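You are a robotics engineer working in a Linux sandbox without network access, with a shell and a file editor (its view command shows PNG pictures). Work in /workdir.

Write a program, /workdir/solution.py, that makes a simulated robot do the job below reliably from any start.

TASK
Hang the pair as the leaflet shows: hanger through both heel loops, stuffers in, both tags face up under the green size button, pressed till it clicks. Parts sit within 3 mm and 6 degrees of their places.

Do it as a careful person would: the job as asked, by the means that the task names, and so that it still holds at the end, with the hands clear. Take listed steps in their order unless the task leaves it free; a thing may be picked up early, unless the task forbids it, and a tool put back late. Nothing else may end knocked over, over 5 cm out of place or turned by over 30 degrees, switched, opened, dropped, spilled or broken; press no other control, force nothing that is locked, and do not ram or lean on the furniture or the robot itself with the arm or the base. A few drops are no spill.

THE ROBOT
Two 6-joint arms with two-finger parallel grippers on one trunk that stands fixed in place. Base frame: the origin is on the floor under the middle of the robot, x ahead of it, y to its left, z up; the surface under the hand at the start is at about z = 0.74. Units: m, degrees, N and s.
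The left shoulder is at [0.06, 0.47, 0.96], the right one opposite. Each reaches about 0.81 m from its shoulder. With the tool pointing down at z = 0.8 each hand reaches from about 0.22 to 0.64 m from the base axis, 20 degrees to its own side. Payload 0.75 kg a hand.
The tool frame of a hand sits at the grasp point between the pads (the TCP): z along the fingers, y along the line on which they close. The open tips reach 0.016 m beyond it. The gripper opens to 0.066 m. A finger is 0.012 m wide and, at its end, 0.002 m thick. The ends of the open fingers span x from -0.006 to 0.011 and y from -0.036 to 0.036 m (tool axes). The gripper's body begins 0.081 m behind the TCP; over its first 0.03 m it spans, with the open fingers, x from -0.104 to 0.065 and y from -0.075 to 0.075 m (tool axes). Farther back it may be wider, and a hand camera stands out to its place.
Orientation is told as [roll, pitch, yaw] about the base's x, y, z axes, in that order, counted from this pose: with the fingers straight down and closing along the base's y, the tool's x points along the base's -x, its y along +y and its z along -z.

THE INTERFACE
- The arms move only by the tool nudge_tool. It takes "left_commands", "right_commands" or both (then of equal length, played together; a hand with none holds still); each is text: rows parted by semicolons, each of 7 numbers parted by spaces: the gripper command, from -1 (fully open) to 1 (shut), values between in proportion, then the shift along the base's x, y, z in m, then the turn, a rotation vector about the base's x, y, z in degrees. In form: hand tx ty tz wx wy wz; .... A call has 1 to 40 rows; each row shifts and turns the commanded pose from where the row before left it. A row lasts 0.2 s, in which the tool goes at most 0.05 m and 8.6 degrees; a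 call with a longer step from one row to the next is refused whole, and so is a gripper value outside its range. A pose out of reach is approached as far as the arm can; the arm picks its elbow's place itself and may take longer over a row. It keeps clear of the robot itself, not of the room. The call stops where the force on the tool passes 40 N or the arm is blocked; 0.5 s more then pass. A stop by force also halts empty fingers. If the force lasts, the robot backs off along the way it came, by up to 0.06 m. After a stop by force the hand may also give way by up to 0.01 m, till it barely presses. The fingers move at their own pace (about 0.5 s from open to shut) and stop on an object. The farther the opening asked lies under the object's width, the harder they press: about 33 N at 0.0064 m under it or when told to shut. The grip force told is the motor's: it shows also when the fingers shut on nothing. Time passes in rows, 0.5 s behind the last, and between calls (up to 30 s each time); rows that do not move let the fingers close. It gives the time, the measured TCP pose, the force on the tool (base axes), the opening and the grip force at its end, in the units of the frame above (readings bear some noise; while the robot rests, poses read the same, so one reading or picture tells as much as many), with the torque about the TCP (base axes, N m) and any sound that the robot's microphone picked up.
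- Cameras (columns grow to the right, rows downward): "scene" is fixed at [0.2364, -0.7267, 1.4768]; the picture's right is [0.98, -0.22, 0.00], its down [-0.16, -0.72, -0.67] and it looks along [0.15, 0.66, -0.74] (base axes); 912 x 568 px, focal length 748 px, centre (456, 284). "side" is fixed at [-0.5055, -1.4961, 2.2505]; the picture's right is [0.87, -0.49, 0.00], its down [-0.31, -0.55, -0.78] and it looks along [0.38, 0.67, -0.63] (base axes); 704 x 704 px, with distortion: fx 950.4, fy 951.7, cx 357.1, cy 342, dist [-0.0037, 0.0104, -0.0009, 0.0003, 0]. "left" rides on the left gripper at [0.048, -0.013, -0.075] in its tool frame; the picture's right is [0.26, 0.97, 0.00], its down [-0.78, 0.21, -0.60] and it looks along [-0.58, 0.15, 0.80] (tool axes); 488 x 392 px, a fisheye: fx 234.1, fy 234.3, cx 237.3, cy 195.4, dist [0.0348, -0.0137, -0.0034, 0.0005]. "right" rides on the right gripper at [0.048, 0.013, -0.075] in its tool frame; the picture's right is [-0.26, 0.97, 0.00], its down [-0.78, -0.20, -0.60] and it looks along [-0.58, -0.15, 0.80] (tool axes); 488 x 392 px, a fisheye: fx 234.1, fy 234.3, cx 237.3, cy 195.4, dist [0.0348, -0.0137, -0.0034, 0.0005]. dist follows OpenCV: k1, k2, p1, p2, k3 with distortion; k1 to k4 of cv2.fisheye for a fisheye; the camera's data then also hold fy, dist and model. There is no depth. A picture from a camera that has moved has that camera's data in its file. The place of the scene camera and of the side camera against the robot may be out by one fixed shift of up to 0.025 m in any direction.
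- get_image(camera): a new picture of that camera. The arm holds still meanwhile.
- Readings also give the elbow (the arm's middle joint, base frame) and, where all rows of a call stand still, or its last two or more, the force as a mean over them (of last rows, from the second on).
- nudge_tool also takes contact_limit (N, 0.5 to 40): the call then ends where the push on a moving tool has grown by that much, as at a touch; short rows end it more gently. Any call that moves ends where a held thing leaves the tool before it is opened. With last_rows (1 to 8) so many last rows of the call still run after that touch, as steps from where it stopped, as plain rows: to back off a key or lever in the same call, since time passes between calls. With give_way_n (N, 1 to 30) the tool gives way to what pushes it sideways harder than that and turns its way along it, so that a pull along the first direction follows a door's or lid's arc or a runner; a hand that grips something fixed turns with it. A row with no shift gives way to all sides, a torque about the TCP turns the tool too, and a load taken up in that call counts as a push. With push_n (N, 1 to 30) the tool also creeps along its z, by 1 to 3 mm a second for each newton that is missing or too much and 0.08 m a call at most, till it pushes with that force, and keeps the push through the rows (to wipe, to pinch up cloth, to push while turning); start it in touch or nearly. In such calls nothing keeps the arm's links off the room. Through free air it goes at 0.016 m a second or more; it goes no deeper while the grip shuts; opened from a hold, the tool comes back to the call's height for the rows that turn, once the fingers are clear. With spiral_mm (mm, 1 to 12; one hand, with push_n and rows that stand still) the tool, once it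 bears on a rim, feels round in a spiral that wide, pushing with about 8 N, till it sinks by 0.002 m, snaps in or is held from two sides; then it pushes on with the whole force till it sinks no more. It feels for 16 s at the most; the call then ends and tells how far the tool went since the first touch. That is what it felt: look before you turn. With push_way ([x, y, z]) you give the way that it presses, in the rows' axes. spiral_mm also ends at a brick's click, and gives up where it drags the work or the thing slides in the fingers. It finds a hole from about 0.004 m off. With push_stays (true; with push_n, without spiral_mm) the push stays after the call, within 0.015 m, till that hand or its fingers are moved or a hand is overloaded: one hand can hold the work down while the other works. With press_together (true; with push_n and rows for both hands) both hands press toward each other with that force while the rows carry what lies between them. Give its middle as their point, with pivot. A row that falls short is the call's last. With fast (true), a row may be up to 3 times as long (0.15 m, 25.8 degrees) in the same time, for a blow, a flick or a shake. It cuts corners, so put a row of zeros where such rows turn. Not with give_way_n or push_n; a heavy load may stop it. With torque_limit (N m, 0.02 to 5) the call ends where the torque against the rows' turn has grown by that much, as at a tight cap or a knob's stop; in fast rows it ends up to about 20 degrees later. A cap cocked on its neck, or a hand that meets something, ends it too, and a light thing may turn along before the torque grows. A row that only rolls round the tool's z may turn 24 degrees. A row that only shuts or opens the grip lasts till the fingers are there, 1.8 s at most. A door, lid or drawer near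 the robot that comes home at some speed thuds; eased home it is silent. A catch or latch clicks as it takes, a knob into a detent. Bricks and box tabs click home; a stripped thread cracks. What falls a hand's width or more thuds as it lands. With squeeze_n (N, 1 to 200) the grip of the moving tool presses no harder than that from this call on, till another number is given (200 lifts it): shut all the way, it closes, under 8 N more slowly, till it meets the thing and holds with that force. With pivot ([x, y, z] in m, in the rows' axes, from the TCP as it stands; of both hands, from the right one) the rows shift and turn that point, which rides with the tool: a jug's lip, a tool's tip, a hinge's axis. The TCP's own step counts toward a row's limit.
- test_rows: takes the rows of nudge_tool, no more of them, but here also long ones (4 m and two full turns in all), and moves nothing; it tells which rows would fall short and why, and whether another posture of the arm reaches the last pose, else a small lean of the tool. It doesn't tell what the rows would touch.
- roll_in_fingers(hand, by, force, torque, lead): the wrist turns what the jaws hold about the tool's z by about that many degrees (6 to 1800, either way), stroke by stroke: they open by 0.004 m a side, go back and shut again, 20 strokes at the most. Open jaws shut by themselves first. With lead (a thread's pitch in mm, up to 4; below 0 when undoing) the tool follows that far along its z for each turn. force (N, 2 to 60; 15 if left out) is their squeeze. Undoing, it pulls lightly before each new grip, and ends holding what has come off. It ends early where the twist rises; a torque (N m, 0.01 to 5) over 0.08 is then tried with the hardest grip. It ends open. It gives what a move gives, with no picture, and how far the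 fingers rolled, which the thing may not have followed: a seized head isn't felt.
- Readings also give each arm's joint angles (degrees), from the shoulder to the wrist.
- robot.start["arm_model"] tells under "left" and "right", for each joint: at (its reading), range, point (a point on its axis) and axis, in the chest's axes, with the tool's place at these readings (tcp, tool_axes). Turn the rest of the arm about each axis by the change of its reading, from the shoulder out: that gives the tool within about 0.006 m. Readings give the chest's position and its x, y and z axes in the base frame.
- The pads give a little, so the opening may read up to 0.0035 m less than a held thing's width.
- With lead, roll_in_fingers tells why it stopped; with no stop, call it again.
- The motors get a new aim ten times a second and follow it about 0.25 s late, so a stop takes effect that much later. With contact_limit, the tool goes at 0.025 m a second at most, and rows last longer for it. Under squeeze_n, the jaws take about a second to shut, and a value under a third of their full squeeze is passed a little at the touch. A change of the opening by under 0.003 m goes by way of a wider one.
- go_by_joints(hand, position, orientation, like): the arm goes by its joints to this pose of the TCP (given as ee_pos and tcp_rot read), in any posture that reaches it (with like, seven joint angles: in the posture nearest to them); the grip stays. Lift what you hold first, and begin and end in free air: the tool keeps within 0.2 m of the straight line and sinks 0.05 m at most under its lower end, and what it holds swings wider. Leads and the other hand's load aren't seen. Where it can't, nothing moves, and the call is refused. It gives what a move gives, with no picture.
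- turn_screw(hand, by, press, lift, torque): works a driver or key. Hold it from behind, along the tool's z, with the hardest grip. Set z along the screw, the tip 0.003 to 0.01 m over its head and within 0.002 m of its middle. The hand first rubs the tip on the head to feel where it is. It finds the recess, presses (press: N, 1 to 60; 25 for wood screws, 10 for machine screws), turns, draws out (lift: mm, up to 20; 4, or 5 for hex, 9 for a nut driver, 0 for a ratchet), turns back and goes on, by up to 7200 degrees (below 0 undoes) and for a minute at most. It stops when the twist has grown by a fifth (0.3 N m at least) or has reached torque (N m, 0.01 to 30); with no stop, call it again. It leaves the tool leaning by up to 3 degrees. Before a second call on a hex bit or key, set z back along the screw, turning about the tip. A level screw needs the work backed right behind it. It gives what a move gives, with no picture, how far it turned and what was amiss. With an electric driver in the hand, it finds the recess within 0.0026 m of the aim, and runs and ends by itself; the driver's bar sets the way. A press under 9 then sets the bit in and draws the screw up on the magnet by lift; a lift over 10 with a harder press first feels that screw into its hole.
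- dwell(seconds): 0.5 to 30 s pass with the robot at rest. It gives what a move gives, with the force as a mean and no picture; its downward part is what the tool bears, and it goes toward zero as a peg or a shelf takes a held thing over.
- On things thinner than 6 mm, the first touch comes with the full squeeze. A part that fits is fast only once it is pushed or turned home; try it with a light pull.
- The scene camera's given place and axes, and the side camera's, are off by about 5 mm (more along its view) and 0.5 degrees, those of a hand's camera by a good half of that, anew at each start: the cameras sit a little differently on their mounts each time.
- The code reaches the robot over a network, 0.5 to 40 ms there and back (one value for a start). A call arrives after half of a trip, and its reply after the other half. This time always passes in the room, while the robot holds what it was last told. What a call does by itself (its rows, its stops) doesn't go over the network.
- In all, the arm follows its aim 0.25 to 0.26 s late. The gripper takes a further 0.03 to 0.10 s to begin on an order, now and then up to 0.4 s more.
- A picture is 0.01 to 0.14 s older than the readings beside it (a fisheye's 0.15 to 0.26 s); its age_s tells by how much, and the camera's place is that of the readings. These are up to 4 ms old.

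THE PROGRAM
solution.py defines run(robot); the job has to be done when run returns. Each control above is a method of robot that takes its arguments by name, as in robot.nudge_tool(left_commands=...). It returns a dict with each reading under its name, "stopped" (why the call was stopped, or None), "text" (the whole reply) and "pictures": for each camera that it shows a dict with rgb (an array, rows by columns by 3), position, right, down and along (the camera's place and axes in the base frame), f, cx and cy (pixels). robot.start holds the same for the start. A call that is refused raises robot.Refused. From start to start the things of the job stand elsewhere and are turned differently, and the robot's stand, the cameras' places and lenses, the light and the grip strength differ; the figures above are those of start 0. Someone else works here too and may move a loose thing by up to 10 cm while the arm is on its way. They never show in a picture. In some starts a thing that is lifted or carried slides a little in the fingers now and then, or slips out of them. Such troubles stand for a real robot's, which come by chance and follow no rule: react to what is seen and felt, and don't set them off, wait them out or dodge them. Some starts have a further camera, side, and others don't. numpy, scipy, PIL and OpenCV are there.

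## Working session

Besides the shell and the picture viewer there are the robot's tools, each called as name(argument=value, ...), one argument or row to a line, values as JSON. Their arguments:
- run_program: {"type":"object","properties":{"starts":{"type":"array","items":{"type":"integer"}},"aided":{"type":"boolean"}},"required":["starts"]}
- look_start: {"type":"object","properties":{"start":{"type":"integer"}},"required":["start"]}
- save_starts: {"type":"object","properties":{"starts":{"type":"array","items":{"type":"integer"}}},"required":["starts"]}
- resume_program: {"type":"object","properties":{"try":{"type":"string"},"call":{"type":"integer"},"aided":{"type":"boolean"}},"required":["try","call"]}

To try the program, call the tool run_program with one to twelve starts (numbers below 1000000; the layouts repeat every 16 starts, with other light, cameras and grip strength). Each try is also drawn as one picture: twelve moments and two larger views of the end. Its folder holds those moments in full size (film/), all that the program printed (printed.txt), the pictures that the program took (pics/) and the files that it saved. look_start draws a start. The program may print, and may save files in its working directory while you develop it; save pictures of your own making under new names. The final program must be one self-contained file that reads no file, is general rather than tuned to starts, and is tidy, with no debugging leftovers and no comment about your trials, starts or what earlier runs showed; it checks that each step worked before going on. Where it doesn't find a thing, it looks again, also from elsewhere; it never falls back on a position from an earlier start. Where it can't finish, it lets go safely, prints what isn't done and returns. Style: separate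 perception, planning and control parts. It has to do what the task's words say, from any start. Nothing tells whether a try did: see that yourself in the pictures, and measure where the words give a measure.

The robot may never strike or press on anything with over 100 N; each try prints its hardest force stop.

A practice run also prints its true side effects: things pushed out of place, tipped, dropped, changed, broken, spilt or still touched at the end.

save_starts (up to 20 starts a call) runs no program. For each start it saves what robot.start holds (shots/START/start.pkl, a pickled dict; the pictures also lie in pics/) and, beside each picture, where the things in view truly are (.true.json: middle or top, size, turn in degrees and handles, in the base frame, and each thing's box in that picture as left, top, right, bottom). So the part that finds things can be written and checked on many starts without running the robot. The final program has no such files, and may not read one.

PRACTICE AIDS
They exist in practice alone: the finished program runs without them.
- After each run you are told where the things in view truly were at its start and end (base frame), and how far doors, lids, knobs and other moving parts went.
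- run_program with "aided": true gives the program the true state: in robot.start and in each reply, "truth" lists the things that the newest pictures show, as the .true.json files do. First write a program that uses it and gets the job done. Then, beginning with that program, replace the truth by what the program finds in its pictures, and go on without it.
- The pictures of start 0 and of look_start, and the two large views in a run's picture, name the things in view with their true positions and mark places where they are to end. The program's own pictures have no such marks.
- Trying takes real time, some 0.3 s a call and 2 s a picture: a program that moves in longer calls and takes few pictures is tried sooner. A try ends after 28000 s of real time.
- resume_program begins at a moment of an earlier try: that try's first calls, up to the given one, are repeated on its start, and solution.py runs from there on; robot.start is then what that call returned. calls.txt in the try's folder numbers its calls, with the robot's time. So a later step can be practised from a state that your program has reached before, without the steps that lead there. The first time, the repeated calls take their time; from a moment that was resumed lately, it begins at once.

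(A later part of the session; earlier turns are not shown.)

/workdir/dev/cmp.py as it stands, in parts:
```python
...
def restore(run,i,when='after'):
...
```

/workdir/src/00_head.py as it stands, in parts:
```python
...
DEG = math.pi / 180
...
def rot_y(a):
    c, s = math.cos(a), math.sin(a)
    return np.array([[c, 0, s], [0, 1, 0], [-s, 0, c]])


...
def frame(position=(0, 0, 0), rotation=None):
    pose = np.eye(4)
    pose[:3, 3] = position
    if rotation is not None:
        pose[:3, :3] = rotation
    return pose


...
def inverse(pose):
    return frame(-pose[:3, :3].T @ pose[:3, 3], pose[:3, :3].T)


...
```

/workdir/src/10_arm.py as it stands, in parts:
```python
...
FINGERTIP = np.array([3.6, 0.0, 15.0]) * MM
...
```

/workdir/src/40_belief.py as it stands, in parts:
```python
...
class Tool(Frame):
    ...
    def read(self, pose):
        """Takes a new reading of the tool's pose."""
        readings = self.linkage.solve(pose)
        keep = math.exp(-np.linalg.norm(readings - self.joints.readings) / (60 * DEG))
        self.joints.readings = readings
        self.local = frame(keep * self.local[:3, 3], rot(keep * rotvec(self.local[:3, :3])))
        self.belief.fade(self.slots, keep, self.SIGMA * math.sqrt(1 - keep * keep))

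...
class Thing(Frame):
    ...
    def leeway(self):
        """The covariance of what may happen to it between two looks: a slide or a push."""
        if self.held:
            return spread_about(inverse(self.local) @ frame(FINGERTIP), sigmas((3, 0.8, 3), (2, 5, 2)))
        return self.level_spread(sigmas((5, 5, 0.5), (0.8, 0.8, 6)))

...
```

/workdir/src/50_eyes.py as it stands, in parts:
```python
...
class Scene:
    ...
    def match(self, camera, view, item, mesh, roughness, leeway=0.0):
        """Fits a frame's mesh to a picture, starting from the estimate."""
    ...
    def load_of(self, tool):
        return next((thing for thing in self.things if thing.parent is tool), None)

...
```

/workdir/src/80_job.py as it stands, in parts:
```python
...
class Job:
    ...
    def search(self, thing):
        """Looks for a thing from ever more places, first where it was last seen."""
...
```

```bash
cd /workdir; cat src/60_plan.py
```

```text
# ======================================================================================
# Planning: room for the hand
# ======================================================================================

FINGER_POINTS = FINGERS[1].surface(3.5 * MM)
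HAND_POINTS = HAND.surface(10 * MM)


def finger_points(gap):
    """Points all over both fingers, in the tool frame."""
    one = FINGER_POINTS + (0, gap / 2, 0)
    return np.vstack([one, one * (1, -1, 1)])


class Obstacles:
    """A height map of bodies, given as (kind, pose), and of a scene's unknown things and the
    deck; grown by a few margins."""

    MARGINS = np.array([0, 2, 4, 8, 14, 22]) * MM

    def __init__(self, bodies, scene=None):
        heights = height_map(bodies)
        if scene:
            others = scene.table.heights()
            others[SEARCH_GRID.centres(0)[:, 0].reshape(others.shape) < DECK_EDGE] = DECK_TOP
            heights = np.maximum(heights, cv2.resize(np.float32(np.where(others > TABLE_Z, others, 0)),
                                                     FINE_GRID.shape[::-1], interpolation=cv2.INTER_NEAREST))
        self.layers = []
        for margin in self.MARGINS:
            disc = cv2.getStructuringElement(cv2.MORPH_ELLIPSE, (2 * round(margin / FINE_GRID.cell) + 1,) * 2)
            self.layers.append(cv2.dilate(heights, disc) + margin)

    def room(self, poses, points):
        """For a body's points at each of these poses: the widest margin that they keep from the obstacles,
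        negative if none, and their height over the table.  It goes by portions, to spare memory."""
        rows, columns = np.float32(poses.reshape(-1, 4, 4)[:, :3]), np.float32(np.c_[points, np.ones(len(points))].T)
        rooms, heights = [], []
        for portion in np.array_split(rows, 1 + len(rows) * len(points) // 30000):
            clouds = (portion @ columns).swapaxes(1, 2)
            (x, y), z = FINE_GRID.index(clouds), clouds[..., 2]
            cells = x * FINE_GRID.shape[1] + y
            rooms.append(sum(np.all(z > layer.take(cells), axis=1) for layer in self.layers))
            heights.append(z.min(axis=1, initial=np.inf) - TABLE_Z)
        return (np.r_[-MM, self.MARGINS][np.concatenate(rooms)].reshape(poses.shape[:-2]),
                np.concatenate(heights).reshape(poses.shape[:-2]))

    def priced(self, room, prices):
        """The price of each room, from those of touching and of each margin."""
        return np.array(prices)[np.searchsorted(self.MARGINS, room + 1e-9)]

    def passage_cost(self, poses, points):
        """What the tightness of a move of a body's points through these poses costs.  It is infinite if
        they touch something, other than in getting out of a tight start."""
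        room, height = self.room(poses, points)
        room = np.minimum(room, height + 5 * MM)
        costs = self.priced(room, (np.inf, 30, 16, 8, 3, 1, 0))
        costs[:min(len(costs) // 4, np.argmax(room >= 0))] = 60
        return costs.max() + 0.15 * costs.sum()

    def hand_cost(self, poses, gap):
        """What the tightness of a hand at these poses costs; infinite where it would touch."""
        fingers = finger_points(gap)
        body, shanks, tips = (self.room(poses, points) for points in
                              (HAND_POINTS, fingers[fingers[:, 2] <= 0], fingers[fingers[:, 2] > 0]))
        prices = [(np.inf, np.inf, 14, 5, 1.5, 0.2, 0), (np.inf, 14, 4, 1.5, 0.3, 0, 0), (np.inf, 3, 1, 0.4, 0.1, 0, 0)]
        total = sum(map(self.priced, (np.minimum(*body), shanks[0], tips[0]), prices))
        return np.where(np.minimum(shanks[1], tips[1]) > -1.5 * MM, total, np.inf)


def standing_bodies(scene, without=()):
    """The things that stand about; a lost one counts where it was last seen."""
    return [(thing.kind, thing.pose) for thing in scene.things if not thing.held and thing not in without]


# ======================================================================================
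# Planning: paths, as joint readings for each row of a call
# ======================================================================================

def eased(twist, step):
    """Shares of a move, slow at both ends, in rows of about that length at most."""
    length = max(np.linalg.norm(twist[:3]) / step, np.linalg.norm(twist[3:]) / min(7 * DEG, 10 * step))
    even = np.linspace(0, 1, max(2, math.ceil(1.3 * length + 1)))[1:]
    return even - 0.5 * np.sin(2 * math.pi * even) / (2 * math.pi)


def straight_path(tool, start, end, step):
    twist = twist_between(start, end)
    return tool.readings_for(np.array([twisted(start, share * twist) for share in eased(twist, step)]))


def paced(tool, course, step):
    """Rows along a finely sampled course of readings, slow at both ends."""
    poses = np.array([tool.pose_at(row) for row in course])
    twists = np.array([twist_between(a, b) for a, b in zip(poses, poses[1:])])
    shifts, turns = np.linalg.norm(twists.reshape(-1, 2, 3), axis=2).T
    run = np.r_[0, np.cumsum(np.maximum(shifts, turns * step / (7 * DEG)) + 1e-9)]
    marks = run[-1] * eased(np.r_[run[-1], np.zeros(5)], step)
    return np.array([np.interp(marks, run, joint) for joint in course.T]).T


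def headroom(tool, pose):
    """How far the hand can go straight up from a pose."""
    heights = np.arange(0.005, 0.36, 0.005)
    blocked = joint_room(tool.readings_for(np.array([raised(pose, height) for height in heights]))) < -3 * DEG
    return 0.005 * np.argmax(np.r_[blocked, True])


def crossing(tool, start, end, bow, roll_timing):
    """The readings of a swing with all joints turning evenly, but for the wrist's roll, which may
    come early or late.  Its middle is bowed outward and upward by so much."""
    first, last = tool.readings_for(start), tool.readings_for(end)
    shares = np.linspace(0, 1, 8 + int(np.abs(last - first).sum() / (3 * DEG)))
    course = first + np.outer(shares, last - first)
    course[:, 5] = np.interp(shares, roll_timing, (first[5], last[5]))
    poses = np.array([tool.pose_at(row) for row in course])
    outward = np.c_[np.cos(course[:, 0]), np.sin(course[:, 0]), 0 * shares]
    poses[:, :3, 3] += np.minimum(1, 1.3 * np.sin(math.pi * shares))[:, None] * (bow[0] * outward + bow[1] * UP)
    return tool.readings_for(poses), poses


def free_path(scene, tool, end, step=0.03):
    """Straight up, across and straight down to a pose, by the way that is best for being short and low,
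    for keeping the elbow bent and the hand and its load clear; None if every way touches something."""
    obstacles, load = Obstacles(standing_bodies(scene), scene), scene.load_of(tool)
    carried = [apply(load.local, load.kind.hull)] if load else []
    points = np.vstack([HAND_POINTS, finger_points(tool.gap)[::3], *carried])
    ends = np.array([tool.pose, end])
    levels = ends[:, 2, 3].min() + np.arange(0, 0.3, 0.025)
    lifts = np.unique(np.clip(levels[:, None] - ends[:, 2, 3], 0, [headroom(tool, pose) for pose in ends]), axis=0)
    bows = itertools.product((0, -0.05, -0.1, -0.16, 0.05), (0, 0.05, 0.11))
    ways = [(8 * lift.max() + 9 * np.abs(bow).sum() + 0.8 * (timing != (0, 1)), lift, bow, timing)
            for lift, bow, timing in itertools.product(lifts, bows, ((0, 1), (0, 0.45), (0.55, 1)))]
    least, best, bend = np.inf, None, min(45 * DEG, *tool.readings_for(ends)[:, 2])
    for cost, lift, bow, timing in sorted(ways, key=lambda way: way[0]):
        if cost >= least:
            break
        course, poses = crossing(tool, *map(raised, ends, lift), bow, timing)
        if joint_room(course).min() >= min(-4 * DEG, joint_room(course[[0, -1]]).min() - DEG):
            cost += obstacles.passage_cost(poses, points) + 0.4 * max(0, bend - course[:, 2].min()) / DEG
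            least, best = min((least, best), (cost, (course, poses)), key=lambda option: option[0])
    if best is None:
        return None
    course, poses = best
    up, down = (straight_path(tool, a, b, 0.7 * step)[:None if np.abs(a - b).max() > MM else 0]
                for a, b in ((ends[0], poses[0]), (poses[-1], end)))
    return np.vstack([up, paced(tool, course, step), down])


def parking_pose(tool):
    """Folded over the deck, out of the other arm's way and of the cameras' sight."""
    return tool.pose_at(np.array([-80 * tool.linkage.side, -25, 122, 0, 83, 0]) * DEG)


def lookout_pose(tool, spot, height=0.2):
    """A pose from which the hand's camera sees a spot of the table, or None."""
    away = spot[:2] - tool.linkage.shoulder[:2]
    heading = math.atan2(away[1], away[0])
    for pitch, back in itertools.product((0, -15, -30), (0.05, 0.1, 0.15, 0.2, 0.25)):
        pose = frame((*(spot[:2] - back * unit(away)), TABLE_Z + height),
                     rot_z(heading) @ rot_y(pitch * DEG) @ TOOL_DOWN)
        if joint_room(tool.readings_for(pose)) > 5 * DEG and back >= -0.004 * pitch:
            return pose
    return None


# ======================================================================================
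# Planning: grasps
# ======================================================================================

@dataclass
class Grasp:
    """The tool's pose in a part's frame, the part's width there, how wide to open for it, and
    whether the fingertips must bear on what the part lies on."""
    pose: np.ndarray
    width: float
    opening: float
    cost: float
    on_surface: bool = False


def pinch(x, z, heading, pitch, roll, width, spare, cost=0.0):
    """A grasp with the middle of the fingertips at (x, 0, z) in the part's frame; in millimetres
    and degrees.  A negative pitch leans the hand toward its camera."""
    turn = rot_z(heading * DEG) @ rot_x(roll * DEG) @ rot_y(pitch * DEG) @ TOOL_DOWN
    pose = frame(np.array([x, 0, z]) * MM - turn @ FINGERTIP, turn)
    return Grasp(pose, width * MM, min(FULL_GAP, (width + 2 * spare) * MM),
                 cost + (pitch / 25) ** 2 + (roll / 6) ** 2)


def shows_point(grasp, point):
    """Whether a point of the part lies within the hand camera's picture."""
    seen = apply(inverse(grasp.pose), point) - (0.048, 0, -0.075)
    return -77 * DEG < math.atan2(seen[0], seen[2]) < 2 * DEG


def sine(degrees):
    return abs(math.sin(degrees * DEG))


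def hanger_grasps():
    """On the stud."""
    return [pinch(-28.1, 7 + 4 * sine(pitch), heading, pitch, 0, 6.8, 7, 0.5 * sine(heading) ** 2)
            for heading in range(0, 360, 15) for pitch in range(-45, 41, 5)]


def toppled_grasps(middle, foot, widths):
    """From the side and from the foot of a part, by its width for each heading."""
    return [replace(pinch(0, middle if abs(pitch) < 110 else foot, heading, pitch, 0, width, 5), cost=12)
            for heading, width in widths for pitch in (-145, -135, -125, -105, -90, -75, 75, 90, 105, 125, 135)]


def button_grasps():
    return ([pinch(0, 6 + 3 * sine(pitch), heading, pitch, 0, 18.6, 7)
             for heading in range(0, 360, 15) for pitch in range(-55, 46, 5)]
            + [pinch(0, 9.5, heading, pitch, 0, 18.6, 4, 2) for heading in range(0, 360, 5) for pitch in (-55, -50, 45)]
            + toppled_grasps(8, 6.5, [(heading, 18.6) for heading in range(0, 360, 15)]))


def stuffer_grasps():
    """By the head; best not so that the camera sees it end-on, which hides its tilt."""
    widths = [(0, 30.8), (90, 39.6), (180, 30.8), (270, 39.6)]
    return [pinch(0, 52, heading, pitch, roll, width, 5, 0.5 * bool(heading % 180) + 1.5 * (20 <= pitch <= 40))
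            for heading, width in widths for pitch in range(-55, 46, 5)
            for roll in (-8, 0, 8)] + toppled_grasps(32, 12, widths)


def shoe_grasps():
    """Across the collar, square or at a slant, clear of the strap and best with the heel loop in sight."""
    grasps = [pinch(x, z, heading, pitch, roll, 58, 8, (64 - x) / 20 + (z - 48) / 5)
              for x, z in ((48, 48), (56, 48), (64, 48), (40, 55), (52, 55))
              for heading in (0, 180) for pitch in range(-60, 36, 5) for roll in range(-15, 16, 5)]
    grasps += [pinch(x, z, slant + 90 - 90 * flip, -flip * pitch, flip * math.copysign(roll, slant), 58, 8,
                     (64 - x) / 20 + (z - 48) / 5 + (slant / 13) ** 2)
               for x, z in ((38, 51), (42, 55)) for slant in (-22, -12, 12, 22) for flip in (1, -1)
               for pitch in range(20, 46, 5) for roll in (0, 5, 10, 15)]
    for grasp in grasps:
        grasp.cost += 0 if shows_point(grasp, HEEL_LOOP) else 2.5
    return [grasp for grasp in grasps if apply(grasp.pose, [0, 0, -0.015])[0] < 0.071]


def tag_grasps():
    """Across the tail where it overhangs; for a fallen tag also farther up, lengthwise, or flat on a surface."""
    pitches = range(-45, 41, 5)
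    grasps = [pinch(x, -3 - 20 * sine(roll), heading, pitch, roll, 40, 4, abs(roll) / 4 - (x + 36) / 15)
              for x in (-36, -41) for heading in (0, 180) for pitch in pitches for roll in (-8, -4, 0, 4, 8)]
    grasps += [pinch(x, -2, heading, pitch, 0, 40, 4, 8)
               for x in (-22, -8) for heading in (0, 180) for pitch in pitches]
    grasps += [pinch(-19.85, -1.5, heading, pitch, 0, 58.1, 4, 10) for heading in (90, 270) for pitch in pitches]
    return grasps + [replace(pinch(x, 1.8 + 5 * sine(pitch), heading, pitch, 0, 40, 4, 5 + abs(pitch) / 4),
                             on_surface=True)
                     for x in (-36, -24) for heading in (0, 180) for pitch in range(-20, 21, 5)]


GRASPS = {HANGER: hanger_grasps(), STUFFER: stuffer_grasps(), BUTTON: button_grasps(),
          **dict.fromkeys(SHOES, shoe_grasps()), **dict.fromkeys(TAGS, tag_grasps())}


def reach_cost(tool, poses):
    """What nearness to the joints' limits costs at these tool poses; infinite beyond them.
    A nearly straight elbow makes the hand unsteady."""
    readings = tool.readings_for(poses)
    room, bend = joint_room(readings), readings[..., 2] - JOINT_LOW[2]
    cost = 3 * np.maximum(1 - room / (14 * DEG), 0) ** 2 + 7 * np.maximum(1 - bend / (50 * DEG), 0) ** 2
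    return np.where(room > 0, cost, np.inf)


def standing_cost(tool, kind, poses, obstacles, wanted=True):
    """For each (wanted) grasp of a kind, the cost of holding the part at the worst of these poses."""
    grasps = GRASPS[kind]
    hands = np.array(poses)[:, None] @ np.array([grasp.pose for grasp in grasps])
    lifted = hands.copy()
    lifted[..., 2, 3] += 0.03
    cost = np.where(wanted, np.maximum(reach_cost(tool, hands), reach_cost(tool, lifted)).max(axis=0), np.inf)
    openings = np.array([grasp.opening for grasp in grasps])
    for opening in np.unique(openings):
        chosen = np.isfinite(cost) & (openings == opening)
        if chosen.any():
            cost[chosen] += obstacles.hand_cost(hands[:, chosen], opening).max(axis=0)
    return cost


def own_cost(kind):
    return np.array([grasp.cost for grasp in GRASPS[kind]])


def picking_cost(tool, kind, pose, obstacles):
    return standing_cost(tool, kind, [pose], obstacles) + own_cost(kind)


def reach_estimate(tool, kind, places, costs):
    """For each place of a part, the least of these costs of its grasps together with that of reaching
< truncated lines 292-412 >
...rom_above(38, 20)),
            Step(BARCODE_TAG, place(-28.1, 0, 75, 90), hanger, from_above(38, 19)),
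            Step(BUTTON, place(-28.1, 0, 76), hanger, from_above(36, 17))]


@dataclass
class Carry:
    """One pick and place."""
    thing: Thing
    tool: Tool
    grasp: Grasp
    goal: Goal
    cost: float


@dataclass
class Planner:
    """Chooses the next carry toward a step, minding the steps still to come.  In thinking ahead it
    may overlook some things, or keep the room of some bodies free."""
    scene: Scene
    steps: list
    failures: list = field(default_factory=list)
    overlooked: list = field(default_factory=list)
    reserved: list = field(default_factory=list)

    EASY, HARD, RELAY = 7.0, 25.0, 4.0

    def take_stock(self):
        """Notes for each step which part, if any, lies at or about its place.  A shoe counts only
        while the hanger sits on its pins."""
        for step in self.steps:
            step.thing = None
            is_ready = step.base.thing if step.base else step.kind is HANGER or self.steps[0].is_within(self.scene, 4)
            for thing in self.scene.all(step.kind) if is_ready else ():
                goal = step.goal(self.scene)
                if thing.found and not thing.held and np.linalg.norm((inverse(goal.pose) @ thing.pose)[:3, 3]) < 0.016:
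                    step.thing = thing
                    thing.attach(goal.base)

    def candidates(self, step):
        """The things that could serve for a step."""
        if step.thing:
            return [step.thing]
        return [thing for thing in self.scene.all(step.kind) if all(other.thing is not thing for other in self.steps)]

    def is_loose(self, thing):
        return not thing.held and thing.kind is not JIG and all(step.thing is not thing for step in self.steps)

    def loose_things(self):
        return [thing for thing in self.scene.things if thing.found and thing.kind in GRASPS and self.is_loose(thing)]

    def open_steps(self):
        return [step for step in self.steps if step.thing is None]

    def zones(self, steps):
        return self.reserved + [(step.kind, pose) for step in steps for pose in step.planned_goal(self.scene).track()]

    def obstacles(self, without, extra=()):
        without = without + [rider for thing in without if thing for rider in self.scene.riders(thing)]
        return Obstacles(standing_bodies(self.scene, without + self.overlooked) + list(extra), self.scene)

    def obstacles_at(self, step):
        """What will stand about when the time of that step has come."""
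        earlier = [other for other in self.steps[:self.steps.index(step)] if other.thing is None]
        return self.obstacles(self.loose_things() + [step.thing],
                              [(other.kind, other.planned_goal(self.scene).pose) for other in earlier])

    def distrust(self, thing, tool):
        """For each grasp, a cost for being like those with which this hand failed on the thing."""
        turns = np.array([grasp.pose[:3, :3] for grasp in GRASPS[thing.kind]])
        return sum(2.5 * (np.sum(turns * failure.grasp.pose[:3, :3], axis=(1, 2)) > 1 + 2 * math.cos(18 * DEG))
                   for failure in self.failures if failure.thing is thing and failure.tool is tool)

    def direct(self, thing, start, goal, obstacles, goal_obstacles):
        """The cheapest way for one hand to take a part from a pose to a goal, or None."""
        best, kind = None, thing.kind
        for tool in self.scene.tools.values():
            picking = picking_cost(tool, kind, start, obstacles) + self.distrust(thing, tool)
            for variant in goal.variants(kind):
                wanted = picking < (best.cost if best else np.inf)
                costs = picking + standing_cost(tool, kind, variant.track(), goal_obstacles, wanted)
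                index = np.argmin(costs)
                cost = costs[index] + 0.1 * abs(wrap(yaw_of(variant.pose) - yaw_of(start)))
                if cost < (best.cost if best else np.inf):
                    best = Carry(thing, tool, GRASPS[kind][index], variant, cost)
        return best

    def free_places(self, thing, obstacles, stance=np.eye(4), period=None):
        """Poses where a part can wait, a tag on a pedestal; and a cost for lying near other things."""
        scene, kind = self.scene, thing.kind
        if kind in TAGS:
            middle = flat(*kind.mesh.centre[:2])
            poses = np.array([scene.one(REST).pose @ ON_REST[tag] @ middle @ place(0, 0, 0, turn) @ inverse(middle)
                              for tag in TAGS for turn in range(0, 360, 15)])
            poses = poses[obstacles.room(poses, kind.hull + 4.3 * MM * UP)[0] >= 4 * MM]
            return poses, np.zeros(len(poses))
        overhang = np.ones((1 + 2 * int(0.15 * kind.mesh.radius / SEARCH_GRID.cell),) * 2)
        taken = (obstacles.layers[0][::2, ::2] > 0) | (cv2.dilate(np.uint8(scene.table.support()), overhang) == 0)
        distances = cv2.distanceTransform(np.uint8(~taken), cv2.DIST_L2, 5) * SEARCH_GRID.cell
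        turns = np.arange(0, (period or kind.period) - 1e-9, 22.5 * DEG)
        poses = np.array([flat(x, y, TABLE_Z, yaw) for x in np.arange(0.26, 0.66, 0.025)
                          for y in np.arange(-0.6, 0.6, 0.035) for yaw in turns])
        points = apply(stance, kind.hull)
        points = np.vstack([level(cv2.convexHull(np.float32(points[:, :2]))[:, 0], 0), points[::25]])
        room = np.array([distances[SEARCH_GRID.index(apply(pose, points))].min() for pose in poses])
        return poses[room > 0.015] @ stance, 200 * np.maximum(0.032 - room[room > 0.015], 0)

    def best_leg(self, thing, places, bounds, onward):
        """The carry to one of these places that is cheapest with the onward cost of it and its index, or
        None.  The places are tried in the order of these lower bounds."""
        best, obstacles = None, self.obstacles([thing])
        for rank, index in enumerate(np.argsort(bounds)[:60]):
            if bounds[index] >= (best.cost - 0.5 if best else np.inf) or best and rank > 20:
                break
            leg = self.direct(thing, thing.pose, Goal(None, places[index]), obstacles, obstacles)
            cost = leg.cost + onward(leg, index) if leg else np.inf
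            best = replace(leg, cost=cost) if cost < (best.cost if best else np.inf) else best
        return best

    def stand_up(self, thing):
        """The carry that sets a toppled part upright on a free place; else on its side on one from
        which it can be stood up; else None."""
        kind, tools, now = thing.kind, self.scene.tools.values(), self.obstacles([thing])
        from_above = np.where([grasp.pose[2, 2] < -0.5 for grasp in GRASPS[kind]], 0, np.inf)
        picking = {tool: picking_cost(tool, kind, thing.pose, now) for tool in tools}
        meanwhile = self.obstacles([thing], self.zones(self.open_steps()))

        def onward(leg, index):
            return extra[index] + np.min([picking_cost(tool, kind, leg.goal.pose, now) + from_above for tool in tools])

        for stance, _ in kind.stances():
            places, extra = self.free_places(thing, meanwhile, stance, math.tau)
            extra += np.linalg.norm(places[:, :3, 3] - thing.middle, axis=1)
            bounds = (extra + np.min([reach_estimate(tool, kind, places, picking[tool]) for tool in tools], 0)
                      + np.min([reach_estimate(tool, kind, places, own_cost(kind) + from_above) for tool in tools], 0))
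            leg = self.best_leg(thing, places, bounds, onward)
            if leg:
                return leg
        return None

    def relay(self, thing, step, waits):
        """The first leg of the cheapest way to a step's place by a free place, or None.  If the other
        hand goes on from there, it may set the part down once more for a better grasp.  A thing that
        waits keeps out of the way of the steps before its own."""
        if thing.has_toppled:
            return self.stand_up(thing)
        kind, start, goal = thing.kind, thing.pose, step.planned_goal(self.scene)
        now, then = self.obstacles([thing]), self.obstacles_at(step)
        meanwhile = self.obstacles([thing], self.zones(self.open_steps())) if waits else now
        later = meanwhile if waits else then
        places, extra = self.free_places(thing, meanwhile)
        extra += sum(np.linalg.norm(places[:, :2, 3] - end[:2, 3], axis=1) for end in (start, goal.pose))
        tools, own = list(self.scene.tools.values()), own_cost(kind)
        placing = [[own + standing_cost(tool, kind, variant.track(), then) for variant in goal.variants(kind)[:2]]
                   for tool in tools]
        regrasping = {tool: self.RELAY + 2 + np.min(costs) for tool, costs in zip(tools, placing)}
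        other = dict(zip(tools, tools[::-1]))

        def estimate(tool, costs):
            return reach_estimate(tool, kind, places, costs)

        def onward(leg, index):
            last, partner = self.direct(thing, leg.goal.pose, goal, later, then), other[leg.tool]
            by_regrasping = picking_cost(partner, kind, leg.goal.pose, later).min() + regrasping[partner]
            return extra[index] + min(last.cost if last else np.inf, by_regrasping)

        second = np.min([estimate(tool, costs) for tool, variants in zip(tools, placing) for costs in variants], 0)
        bounds = extra + np.min([estimate(tool, picking_cost(tool, kind, start, now))
                                 + np.minimum(second, estimate(other[tool], own) + regrasping[other[tool]])
                                 for tool in tools], 0)
        return self.best_leg(thing, places, bounds, onward)

    def roomy_relay(self, thing, step, waits):
        """The same, or a carry that makes room for a relay that would be much easier without loose things."""
        leg = self.relay(thing, step, waits)
        cost = leg.cost if leg else np.inf
        if cost < self.HARD or self.reserved:
            return leg
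        others = [other for other in self.loose_things() if other is not thing and other.parent is None]
        ideal = replace(self, overlooked=others).relay(thing, step, waits)
        if ideal is None or ideal.cost + 3 * self.RELAY > cost:
            return leg
        bodies = [(thing.kind, shifted(pose, (x, y, 0))) for pose in (thing.pose, ideal.goal.pose)
                  for x, y in itertools.product((-0.015, 0.015), repeat=2)]
        zone, planner = Obstacles(bodies), replace(self, reserved=bodies)
        rooms = {other: zone.room(other.pose, other.kind.hull)[0] for other in others}
        for other in sorted(others, key=rooms.get):
            carry = rooms[other] < zone.MARGINS[-1] and planner.put_aside(other)
            if carry and carry.thing is not thing:
                return replace(carry, cost=ideal.cost + 2 * self.RELAY)
        return leg

    def placing_cost(self, thing, poses):
        """What it costs to bring a held thing to each of these poses, as it sits in the fingers."""
        hands = np.array(poses) @ inverse(thing.local)
        return reach_cost(thing.parent, hands) + self.obstacles([]).hand_cost(hands, thing.parent.gap + 0.01)

    def resting_place(self, thing):
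        """The handiest free place for putting down a held thing, or None."""
        places, costs = self.free_places(thing, self.obstacles([]))
        costs += (reach_cost(thing.parent, places @ inverse(thing.local))
                  + 5 * np.linalg.norm(places[:, :3, 3] - thing.pose[:3, 3], axis=1))
        places, costs = (array[np.argsort(costs)[:60]] for array in (places, costs))
        costs = costs + self.placing_cost(thing, places) if len(places) else costs
        return Goal(None, places[np.argmin(costs)]) if np.isfinite(costs).any() else None

    def ease_of_picking(self, thing, obstacles):
        return min(picking_cost(tool, thing.kind, thing.pose, obstacles).min() for tool in self.scene.tools.values())

    def crowding(self, thing):
        """The loose neighbour that lies on a thing or makes it hard to pick up, if there is one."""
        cost = self.ease_of_picking(thing, self.obstacles([thing]))
        tops = cv2.erode(height_map([(thing.kind, thing.pose)]), np.ones((3, 3)))
        for other in self.loose_things():
            if other is not thing and np.linalg.norm(other.middle - thing.middle) < 0.2:
                points = apply(other.pose, other.kind.hull)
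                under = tops[FINE_GRID.index(points)]
                if np.sum((under > 0) & (points[:, 2] > under)) > 5:
                    return other
                if cost > self.EASY and self.ease_of_picking(thing, self.obstacles([thing, other])) < cost - 6:
                    return other
        return None

    def in_the_way(self, thing, step):
        """A loose thing that lies where the step's part must go, or that it would hem in."""
        goal = step.planned_goal(self.scene)
        zone, margin = Obstacles(self.zones([step])), (14 if step.kind in SHOES else 4) * MM
        for other in self.loose_things():
            if other in [thing] + self.scene.riders(thing) or np.linalg.norm(goal.offset(other)) > 0.3:
                continue
            is_high = apply(other.pose, other.kind.hull)[:, 2] > goal.pose[2, 3] - 0.01
            if zone.room(other.pose, other.kind.hull[is_high])[0] < margin:
                return other
            hemmed = self.ease_of_picking(other, self.obstacles([other, thing], [(step.kind, goal.pose)]))
            if hemmed > self.EASY and hemmed > self.ease_of_picking(other, self.obstacles([other, thing])) + 6:
                return other
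        return None

    def put_aside(self, thing, depth=2):
        """The carry that takes a thing, or first what hems it in, out of the way."""
        neighbour = depth and self.crowding(thing)
        carry = neighbour and self.put_aside(neighbour, depth - 1)
        own_steps = [step for step in self.open_steps() if step.kind is thing.kind]
        return carry or self.roomy_relay(thing, own_steps[-1], True)

    def next_carry(self, step, things):
        """The next carry toward a step with one of these things; None if there is no way."""
        options = []
        for thing in things:
            obstacles = self.obstacles([thing])
            carry = self.direct(thing, thing.pose, step.goal(self.scene), obstacles, obstacles)
            options.append((carry.cost if carry else np.inf, thing, carry))
        cost, thing, carry = min(options, key=lambda option: option[0])
        blocker = self.in_the_way(thing, step) or not step.thing and self.crowding(thing)
        aside = blocker and self.put_aside(blocker)
        if aside or cost < self.EASY or step.thing and carry:
            return aside or carry
        relay = self.roomy_relay(thing, step, False)
        return relay if relay and (thing.has_toppled or relay.cost + self.RELAY < cost) else carry
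```

```bash
cd /workdir; grep -h -B4 -A2 "REFIND" runs/03[0-7]*/log.txt runs/02*/log.txt | grep -v " mv \|shut" | cut -c1-150 | head -120
```

```text
 578.1   pic 126 call 325 right 0.2s *stu:0.18/91/2! rig:0.14/23/0! jig:0.40/26/0
 578.1      in hand [ 0.12 -0.22  0.24] [-0.26 -0.03  0.03] gap 38.5
 579.3   REFIND False
 582.3   pic 127 call 328 right 0.2s *stu:0.09/81/1!! rig:-0.19/9/0! jig:0.54/58/1
 582.3      in hand [ 0.2  -0.21  0.26] [-0.25 -0.03  0.01] gap 38.5
 583.5   REFIND False
 583.5   BRINGFAIL the stuffer has slipped
 583.5 SETBACK stuffer : the stuffer has slipped
--
 507.5   pic 101 call 277 right 0.1s *stu:0.21/54/1! rig:0.44/74/0 jig:0.64/66/2 lef:-0.17/11/0! han:-0.24/5/0!
 507.5      in hand [ 0.32 -0.4   0.29] [0.09 0.06 0.09] gap 38.3
 508.6   REFIND False
 510.7   pic 102 call 280 right 0.1s *stu:0.24/57/2! rig:0.53/150/1 res:-0.42/1/0! jig:0.70/102/2 lef:0.22/20/0! han:-0.16/13/0!
 510.7      in hand [ 0.39 -0.44  0.31] [0.06 0.08 0.12] gap 38.3
 511.8   REFIND False
 521.3   pic 103 call 284 right 0.1s *stu:0.67/100/1
--
 478.1   pic 99 call 272 left 0.2s *gre:0.13/47/0! res:0.80/118/2 jig:0.61/192/1 han:0.36/14/1 lef:0.41/17/1 rig:-0.42/1/0! kra:0.16/52/1! bar:0.43/36
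 478.1      in hand [-0.71  0.1   0.05] [ 0.2   0.04 -0.15] gap 18.0
 479.2   REFIND False
 483.2   pic 100 call 275 left 0.3s *gre:0.36/44/0 han:0.59/220/2 jig:0.52/216/1 lef:0.37/260/1 rig:0.31/82/1 kra:0.62/260/1 bar:0.69/250/1 stu:0.34/2
--
 587.1   pic 121 call 386 right 0.2s *han:0.74/217/44! jig:0.44/260/1 lef:0.41/35/0 res:-0.16/13/0! rig:0.38/99/3
 587.1      in hand [ 0.   -0.11  0.46] [ 1.17  0.39 -0.35] gap 5.6
 588.2   REFIND False
 588.2   brought hanger 4.5 mm 0.1 0.4 deg [-0.13  0.19  4.61] el 79
--
 729.0   pic 153 call 502 right 0.2s *han:0.72/166/40! jig:0.51/260/0 res:0.45/56/0 rig:0.55/260/0 bar:0.49/61/0
 729.0      in hand [-3.4   0.28 -1.73] [ -0.86 -20.3    2.05] gap 5.7
 730.1   REFIND False
 730.1    steered [-2.25 -1.16 -4.91] [-0.5   0.75  0.12]
 730.1   BRINGFAIL the right hand does not get to its place
 732.7   pic 154 call 505 right 0.2s *han:0.73/165/36! jig:0.52/260/0 res:0.42/59/0 rig:0.56/260/0 bar:0.48/66/0
 732.7      in hand [-3.4   0.28 -1.73] [ -0.86 -20.3    2.05] gap 5.7
 733.8   REFIND False
 733.8 SETBACK hanger : the hanger does not go home
 733.8 UNLOAD hanger
--
1049.0   pic 236 call 771 right 0.2s *han:0.73/206/57! jig:0.47/260/3 res:0.42/45/0 rig:0.46/119/2 bar:-0.21/7/0!
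1049.0      in hand [-2.67 -0.19 -0.25] [ -4.32 -12.53   1.01] gap 5.6
1050.0   REFIND False
1050.0   brought hanger 7.0 mm 0.0 0.3 deg [1.06 1.37 6.89] el 71
--
1057.3   pic 237 call 777 right 0.2s *han:0.74/208/50! jig:0.49/260/1 res:0.41/58/0 rig:0.47/135/2 bar:0.49/22/0
1057.3      in hand [-2.67 -0.19 -0.25] [ -4.32 -12.53   1.01] gap 5.6
1058.4   REFIND False
1058.4    steered [-0.34 -0.36  1.26] [ 0.15  0.1  -0.04]
--
1065.2   pic 238 call 782 right 0.2s *han:0.74/210/44! jig:0.47/260/2 res:0.39/44/0 rig:0.45/118/2 bar:-0.21/7/0!
1065.2      in hand [-2.67 -0.2  -0.25] [ -4.32 -12.53   1.01] gap 5.6
1066.3   REFIND False
1066.3   brought hanger 6.6 mm 0.1 0.2 deg [0.69 1.11 6.48] el 71
1068.9   pic 239 call 785 right 0.1s *han:0.73/210/42! jig:0.49/260/1 res:0.42/56/0 rig:0.47/135/2 bar:0.46/22/1
1068.9      in hand [-2.67 -0.19 -0.25] [ -4.32 -12.53   1.01] gap 5.6
1070.0   REFIND False
1073.0   pic 240 call 788 right 0.2s *han:0.73/207/39! jig:0.50/260/1 res:0.42/53/1 rig:0.47/134/1 bar:0.49/18/0
1073.0      in hand [-2.67 -0.19 -0.25] [ -4.32 -12.53   1.01] gap 5.6
1074.2   REFIND False
1074.2    steered [ 0.34  0.07 -0.49] [ 0.12 -0.14 -0.05]
1078.4   pic 241 call 792 right 0.2s *han:0.74/207/34! jig:0.51/260/3 res:0.42/42/0 rig:0.46/120/2 bar:-0.27/4/0!
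1078.4      in hand [-2.67 -0.19 -0.25] [ -4.32 -12.53   1.01] gap 5.6
1079.5   REFIND False
1079.5   brought hanger 7.2 mm 0.0 0.2 deg [1.5  1.39 7.  ] el 71
1083.9   pic 242 call 796 right 0.1s *han:0.75/208/33! jig:0.49/260/1 res:0.41/57/1 rig:0.47/133/2 bar:0.53/22/0
1083.9      in hand [-2.67 -0.19 -0.25] [ -4.32 -12.53   1.01] gap 5.6
1085.0   REFIND False
1085.0    steered [-0.12 -0.4   1.36] [ 0.22 -0.12 -0.07]
--
  48.8   pic 8 call 21 left 0.1s *gre:0.09/55/1! jig:0.33/193/2 rig:0.52/107/1 lef:0.18/20/1! stu:0.06/18/4!
  48.8      in hand [ 0.81 -0.09  0.29] [ 0.34 -0.98 -0.14] gap 17.8
  49.9   REFIND False
  57.4   pic 9 call 25 left 0.2s *gre:0.12/56/0! jig:0.43/229/2 lef:0.51/95/1 stu:-0.13/17/0!!
  57.4      in hand [ 0.81 -0.06  0.25] [ 0.29 -0.98 -0.11] gap 18.3
  58.5   REFIND False
  61.2   pic 10 call 28 left 0.1s *gre:0.18/56/0 jig:0.38/166/1 lef:0.48/95/0
--
 826.0   pic 209 call 502 right 0.2s *gre:0.15/40/11! lef:0.47/86/0 res:0.66/33/1 jig:-0.17/11/0! yel:0.68/25/1
 826.0      in hand [ 0.38  0.54 -0.07] [ 0.44 -0.3  -1.13] gap 18.2
 827.1   REFIND True
 829.6   pic 210 call 505 right 0.2s *gre:0.16/57/2! lef:0.60/167/0 res:0.74/33/0 han:0.04/15/0! jig:0.27/19/0! yel:0.63/45/0
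 829.6      in hand [16.34  1.19  7.79] [ 0.12 77.74 -2.94] gap 18.2
 830.8   REFIND False
 839.5   pic 211 call 509 right 0.2s *gre:-0.60/0/0! han:0.45/101/3 jig:0.21/64/1! res:0.47/65/1 bar:0.62/166/2 kra:0.51/198/2
 839.5      in hand [16.34  1.19  7.78] [ 0.12 77.74 -2.94] gap 18.2
 840.6   REFIND False
 840.6   BRINGFAIL the green button sits too crooked in the fingers
 840.6 SETBACK green button : the green button sits too crooked in the fingers
--
1018.3   pic 233 call 565 left 0.2s *gre:0.04/44/0! res:0.45/48/0 lef:0.49/260/0 jig:0.44/18/1 rig:0.25/114/0 han:0.56/42/1 stu:0.33/35/1 bar:-0.27/4/
1018.3      in hand [-1.32 -0.53  0.73] [ 0.59 -0.21 -0.55] gap 17.5
1019.4   REFIND False
1025.5   pic 234 call 569 left 0.1s *gre:0.30/43/1 res:0.48/32/1
--
 408.2   pic 74 call 233 left 0.1s *stu:0.22/33/0! han:0.52/123/2 lef:0.39/260/6 rig:0.50/116/1
 408.2      in hand [ 0.82 -0.01  0.4 ] [0.23 0.   0.46] gap 29.8
 409.3   REFIND False
--
  47.1   pic 8 call 21 left 0.1s *gre:0.17/54/1! jig:0.43/165/2 rig:0.54/108/1 lef:0.23/25/0
  47.1      in hand [ 0.01 -0.23  0.71] [-0.92 -0.61 -0.72] gap 18.4
  48.2   REFIND False
  55.5   pic 9 call 25 left 3.2s *gre:0.21/54/0 jig:0.58/210/2 lef:0.55/95/0 stu:-0.19/9/0!
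--
 239.5   pic 42 call 123 right 0.3s *lef:0.23/228/1! han:0.60/123/3 jig:0.44/179/1 res:0.33/53/0
 239.5      in hand [-0.18 -0.21  0.61] [-0.1   0.26  0.32] gap 53.9
 240.7   REFIND False
 248.4   pic 43 call 126 right 0.4s *lef:0.23/228/1! han:0.61/114/2 jig:0.44/183/1 res:0.36/54/0
 248.4      in hand [-0.18 -0.21  0.61] [-0.1   0.26  0.32] gap 53.7
 249.7   REFIND False
 249.7    steered [ 0.59 -0.05  0.42] [-0.3   0.04 -0.19]
 260.4   pic 44 call 131 right 0.4s *lef:0.22/227/1! han:0.54/123/1 jig:0.40/151/1 res:0.27/56/0!
 260.4      in hand [-0.18 -0.21  0.6 ] [-0.1   0.26  0.32] gap 53.6
 261.8   REFIND False
 261.8    steered [ 0.26 -0.66 -0.2 ] [-0.28  0.12 -0.23]
--
 273.7   pic 45 call 138 right 0.3s *lef:0.22/227/2! han:0.53/166/1 jig:0.33/170/0 res:0.28/59/0
 273.7      in hand [-0.18 -0.21  0.61] [-0.1   0.27  0.32] gap 53.6
 274.9   REFIND False
 274.9    steered [ 0.5   0.01 -0.38] [ 0.4  -0.44  0.2 ]
--
 287.2   pic 46 call 144 right 0.3s *lef:0.22/226/2! han:0.55/205/1 jig:0.35/187/1 res:0.29/62/0 kra:-0.27/4/0!
```

```bash
cd /workdir; cat > dev/held.py <<'E'
# distribution of merits of held things
import re,glob,sys,numpy as np,collections
D=collections.defaultdict(list)
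for f in sorted(glob.glob('/workdir/runs/03[3-9]*/log.txt')):
    L=open(f).read().split('\n')
    for k,l in enumerate(L[:-1]):
        if 'in hand' in L[k+1] and ' pic ' in l:
            m=re.search(r'\*(\w+):(\S+)/(\d+)/(\d+)(!*)',l)
            if m: D[m.group(1)].append((float(m.group(2)),int(m.group(3)),f.split('/')[3],l.split()[2]))
for n,v in D.items():
    a=np.array([x[:2] for x in v]); big=a[a[:,1]>=60]
    print(n,len(a),len(big),np.percentile(big[:,0],[0.5,2,5,20,50]).round(2),'small',np.percentile(a[a[:,1]<60][:,0],[2,5,20,50]).round(2) if (a[:,1]<60).any() else '')
    print('   ',[(x[0],x[1],x[2][:3]+'_'+x[2][9:],x[3]) for x in v if x[1]>=60 and x[0]<0.36][:14])
E
python dev/held.py
```

```text
han 354 353 [0.35 0.44 0.49 0.56 0.66] small [0.42 0.42 0.42 0.42]
    [(0.33, 260, '033_1012', '7'), (0.27, 260, '036_1036', '17')]
rig 607 607 [0.31 0.33 0.34 0.39 0.43] small 
    [(0.34, 208, '033_1001', '47'), (0.34, 209, '033_1001', '48'), (0.34, 216, '033_1002', '30'), (0.32, 221, '033_1002', '31'), (0.35, 189, '033_1002', '32'), (0.34, 219, '033_1002', '35'), (0.34, 210, '033_1002', '36'), (0.35, 212, '033_1002', '37'), (0.35, 206, '033_1004', '56'), (0.34, 224, '033_1005', '41'), (0.34, 229, '033_1005', '42'), (0.3, 218, '033_1007', '56'), (0.27, 216, '033_1007', '57'), (0.33, 196, '033_1007', '58')]
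lef 584 582 [0.22 0.27 0.33 0.39 0.43] small [-0.06 -0.04  0.04  0.2 ]
    [(0.31, 188, '033_1001', '28'), (0.32, 189, '033_1001', '29'), (0.27, 187, '033_1001', '30'), (0.32, 189, '033_1001', '31'), (0.33, 189, '033_1001', '32'), (0.33, 189, '033_1001', '33'), (0.3, 190, '033_1001', '34'), (0.33, 194, '033_1001', '35'), (0.27, 205, '033_1002', '17'), (0.28, 205, '033_1002', '18'), (0.29, 200, '033_1002', '19'), (0.27, 208, '033_1002', '20'), (0.28, 211, '033_1002', '21'), (0.26, 218, '033_1002', '22')]
stu 1037 928 [0.3  0.43 0.47 0.53 0.61] small [0.28 0.3  0.37 0.46]
    [(0.35, 70, '033_1002', '60'), (0.35, 99, '035_1034', '49'), (0.3, 65, '036_1041', '55'), (0.35, 70, '036_1042', '59'), (0.29, 110, '037_1045', '112'), (0.27, 111, '037_1045', '113'), (0.3, 113, '037_1045', '114'), (0.28, 115, '037_1045', '115'), (0.29, 114, '037_1045', '116'), (0.32, 90, '037_1050', '45')]
kra 325 325 [0.35 0.45 0.48 0.55 0.61] small 
    [(0.31, 198, '033_1012', '99'), (0.28, 147, '033_1012', '100')]
bar 354 354 [0.46 0.48 0.52 0.6  0.66] small 
    []
gre 404 4 [0.69 0.69 0.69 0.7  0.7 ] small [0.23 0.3  0.41 0.52]
    []
```

```bash
cd /workdir; cat > dev/rf.py <<'E'
# rf.py RUN:PIC ... replay refind trials
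from cmp import *
for a in sys.argv[1:]:
    run,i=a.split(':'); sc,d,pic=restore(run,int(i)); tool=sc.tools[d['camera']]; thing=sc.load_of(tool)
    view, pivot, local = sc.view(tool.hand, [thing]), frame(FINGERTIP), thing.local
    s=sc.match(tool.hand, view, thing, thing.kind.mesh, thing.kind.roughness).fit; out=[]
    for angle in np.arange(-60, 61, 10) * DEG:
        thing.local = pivot @ frame((0, 0, 0), rot_y(angle)) @ inverse(pivot) @ local
        fit = sc.match(tool.hand, view, thing, thing.kind.mesh, thing.kind.roughness, 3 * thing.leeway()).fit
        out.append((round(fit.merit,2),fit.count,round(angle/DEG),round(fit.surprise)))
    print(a,thing.name,'now %.2f/%d'%(s.merit,s.count),[tuple(map(float,o)) for o in sorted(out,reverse=True)[:3]])
E
for f in $(grep -l "REFIND True" runs/0[23]*/log.txt); do r=$(basename $(dirname $f)); grep -B4 "REFIND True" $f | grep " pic " | awk -v r=$r '{print r":"$3}'; done > /tmp/rt.txt; cat /tmp/rt.txt; cd dev; for x in $(cat /tmp/rt.txt) 037_start1045:110 037_start1045:111 037_start1045:112 037_start1045:115; do python rf.py $x 2>&1 | tail -1; done
```

```text
020_start15:118
020_start15:227
020_start2:57
020_start5:89
022_start11:83
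032_start51:209
033_start1010:32
020_start15:118 hanger now 0.65/260 [(0.65, 260.0, 10.0, 1.0), (0.65, 260.0, 0.0, 0.0), (0.64, 260.0, 20.0, 5.0)]
020_start15:227 hanger now 0.23/260 [(0.35, 207.0, 20.0, 5.0), (0.35, 176.0, 0.0, 1.0), (0.28, 242.0, 30.0, 11.0)]
020_start2:57 stuffer now 0.60/64 [(0.64, 63.0, -10.0, 1.0), (0.6, 64.0, 0.0, 0.0), (0.6, 64.0, -20.0, 3.0)]
020_start5:89 stuffer now 0.46/27 [(0.58, 39.0, 10.0, 1.0), (0.49, 33.0, 40.0, 13.0), (0.49, 30.0, 20.0, 4.0)]
022_start11:83 stuffer now 0.26/97 [(0.69, 96.0, 0.0, 2.0), (0.68, 98.0, 20.0, 4.0), (0.68, 98.0, -10.0, 2.0)]
032_start51:209 green button now 0.15/40 [(0.39, 58.0, 60.0, 5.0), (0.38, 59.0, 50.0, 10.0), (0.21, 50.0, 0.0, 2.0)]
033_start1010:32 left shoe now -0.07/55 [(0.41, 119.0, -10.0, 19.0), (0.32, 134.0, -20.0, 19.0), (0.2, 24.0, 20.0, 8.0)]
037_start1045:110 stuffer now -0.17/11 [(0.32, 26.0, -60.0, 3.0), (0.32, 14.0, 20.0, 1.0), (0.11, 19.0, 40.0, 1.0)]
037_start1045:111 stuffer now 0.45/25 [(0.56, 48.0, 50.0, 2.0), (0.55, 48.0, 60.0, 2.0), (0.53, 49.0, 30.0, 5.0)]
037_start1045:112 stuffer now 0.29/111 [(0.65, 157.0, 60.0, 4.0), (0.64, 159.0, 40.0, 6.0), (0.64, 154.0, 20.0, 20.0)]
037_start1045:115 stuffer now 0.28/114 [(0.69, 155.0, 50.0, 3.0), (0.66, 155.0, 60.0, 7.0), (0.64, 155.0, 10.0, 23.0)]
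```

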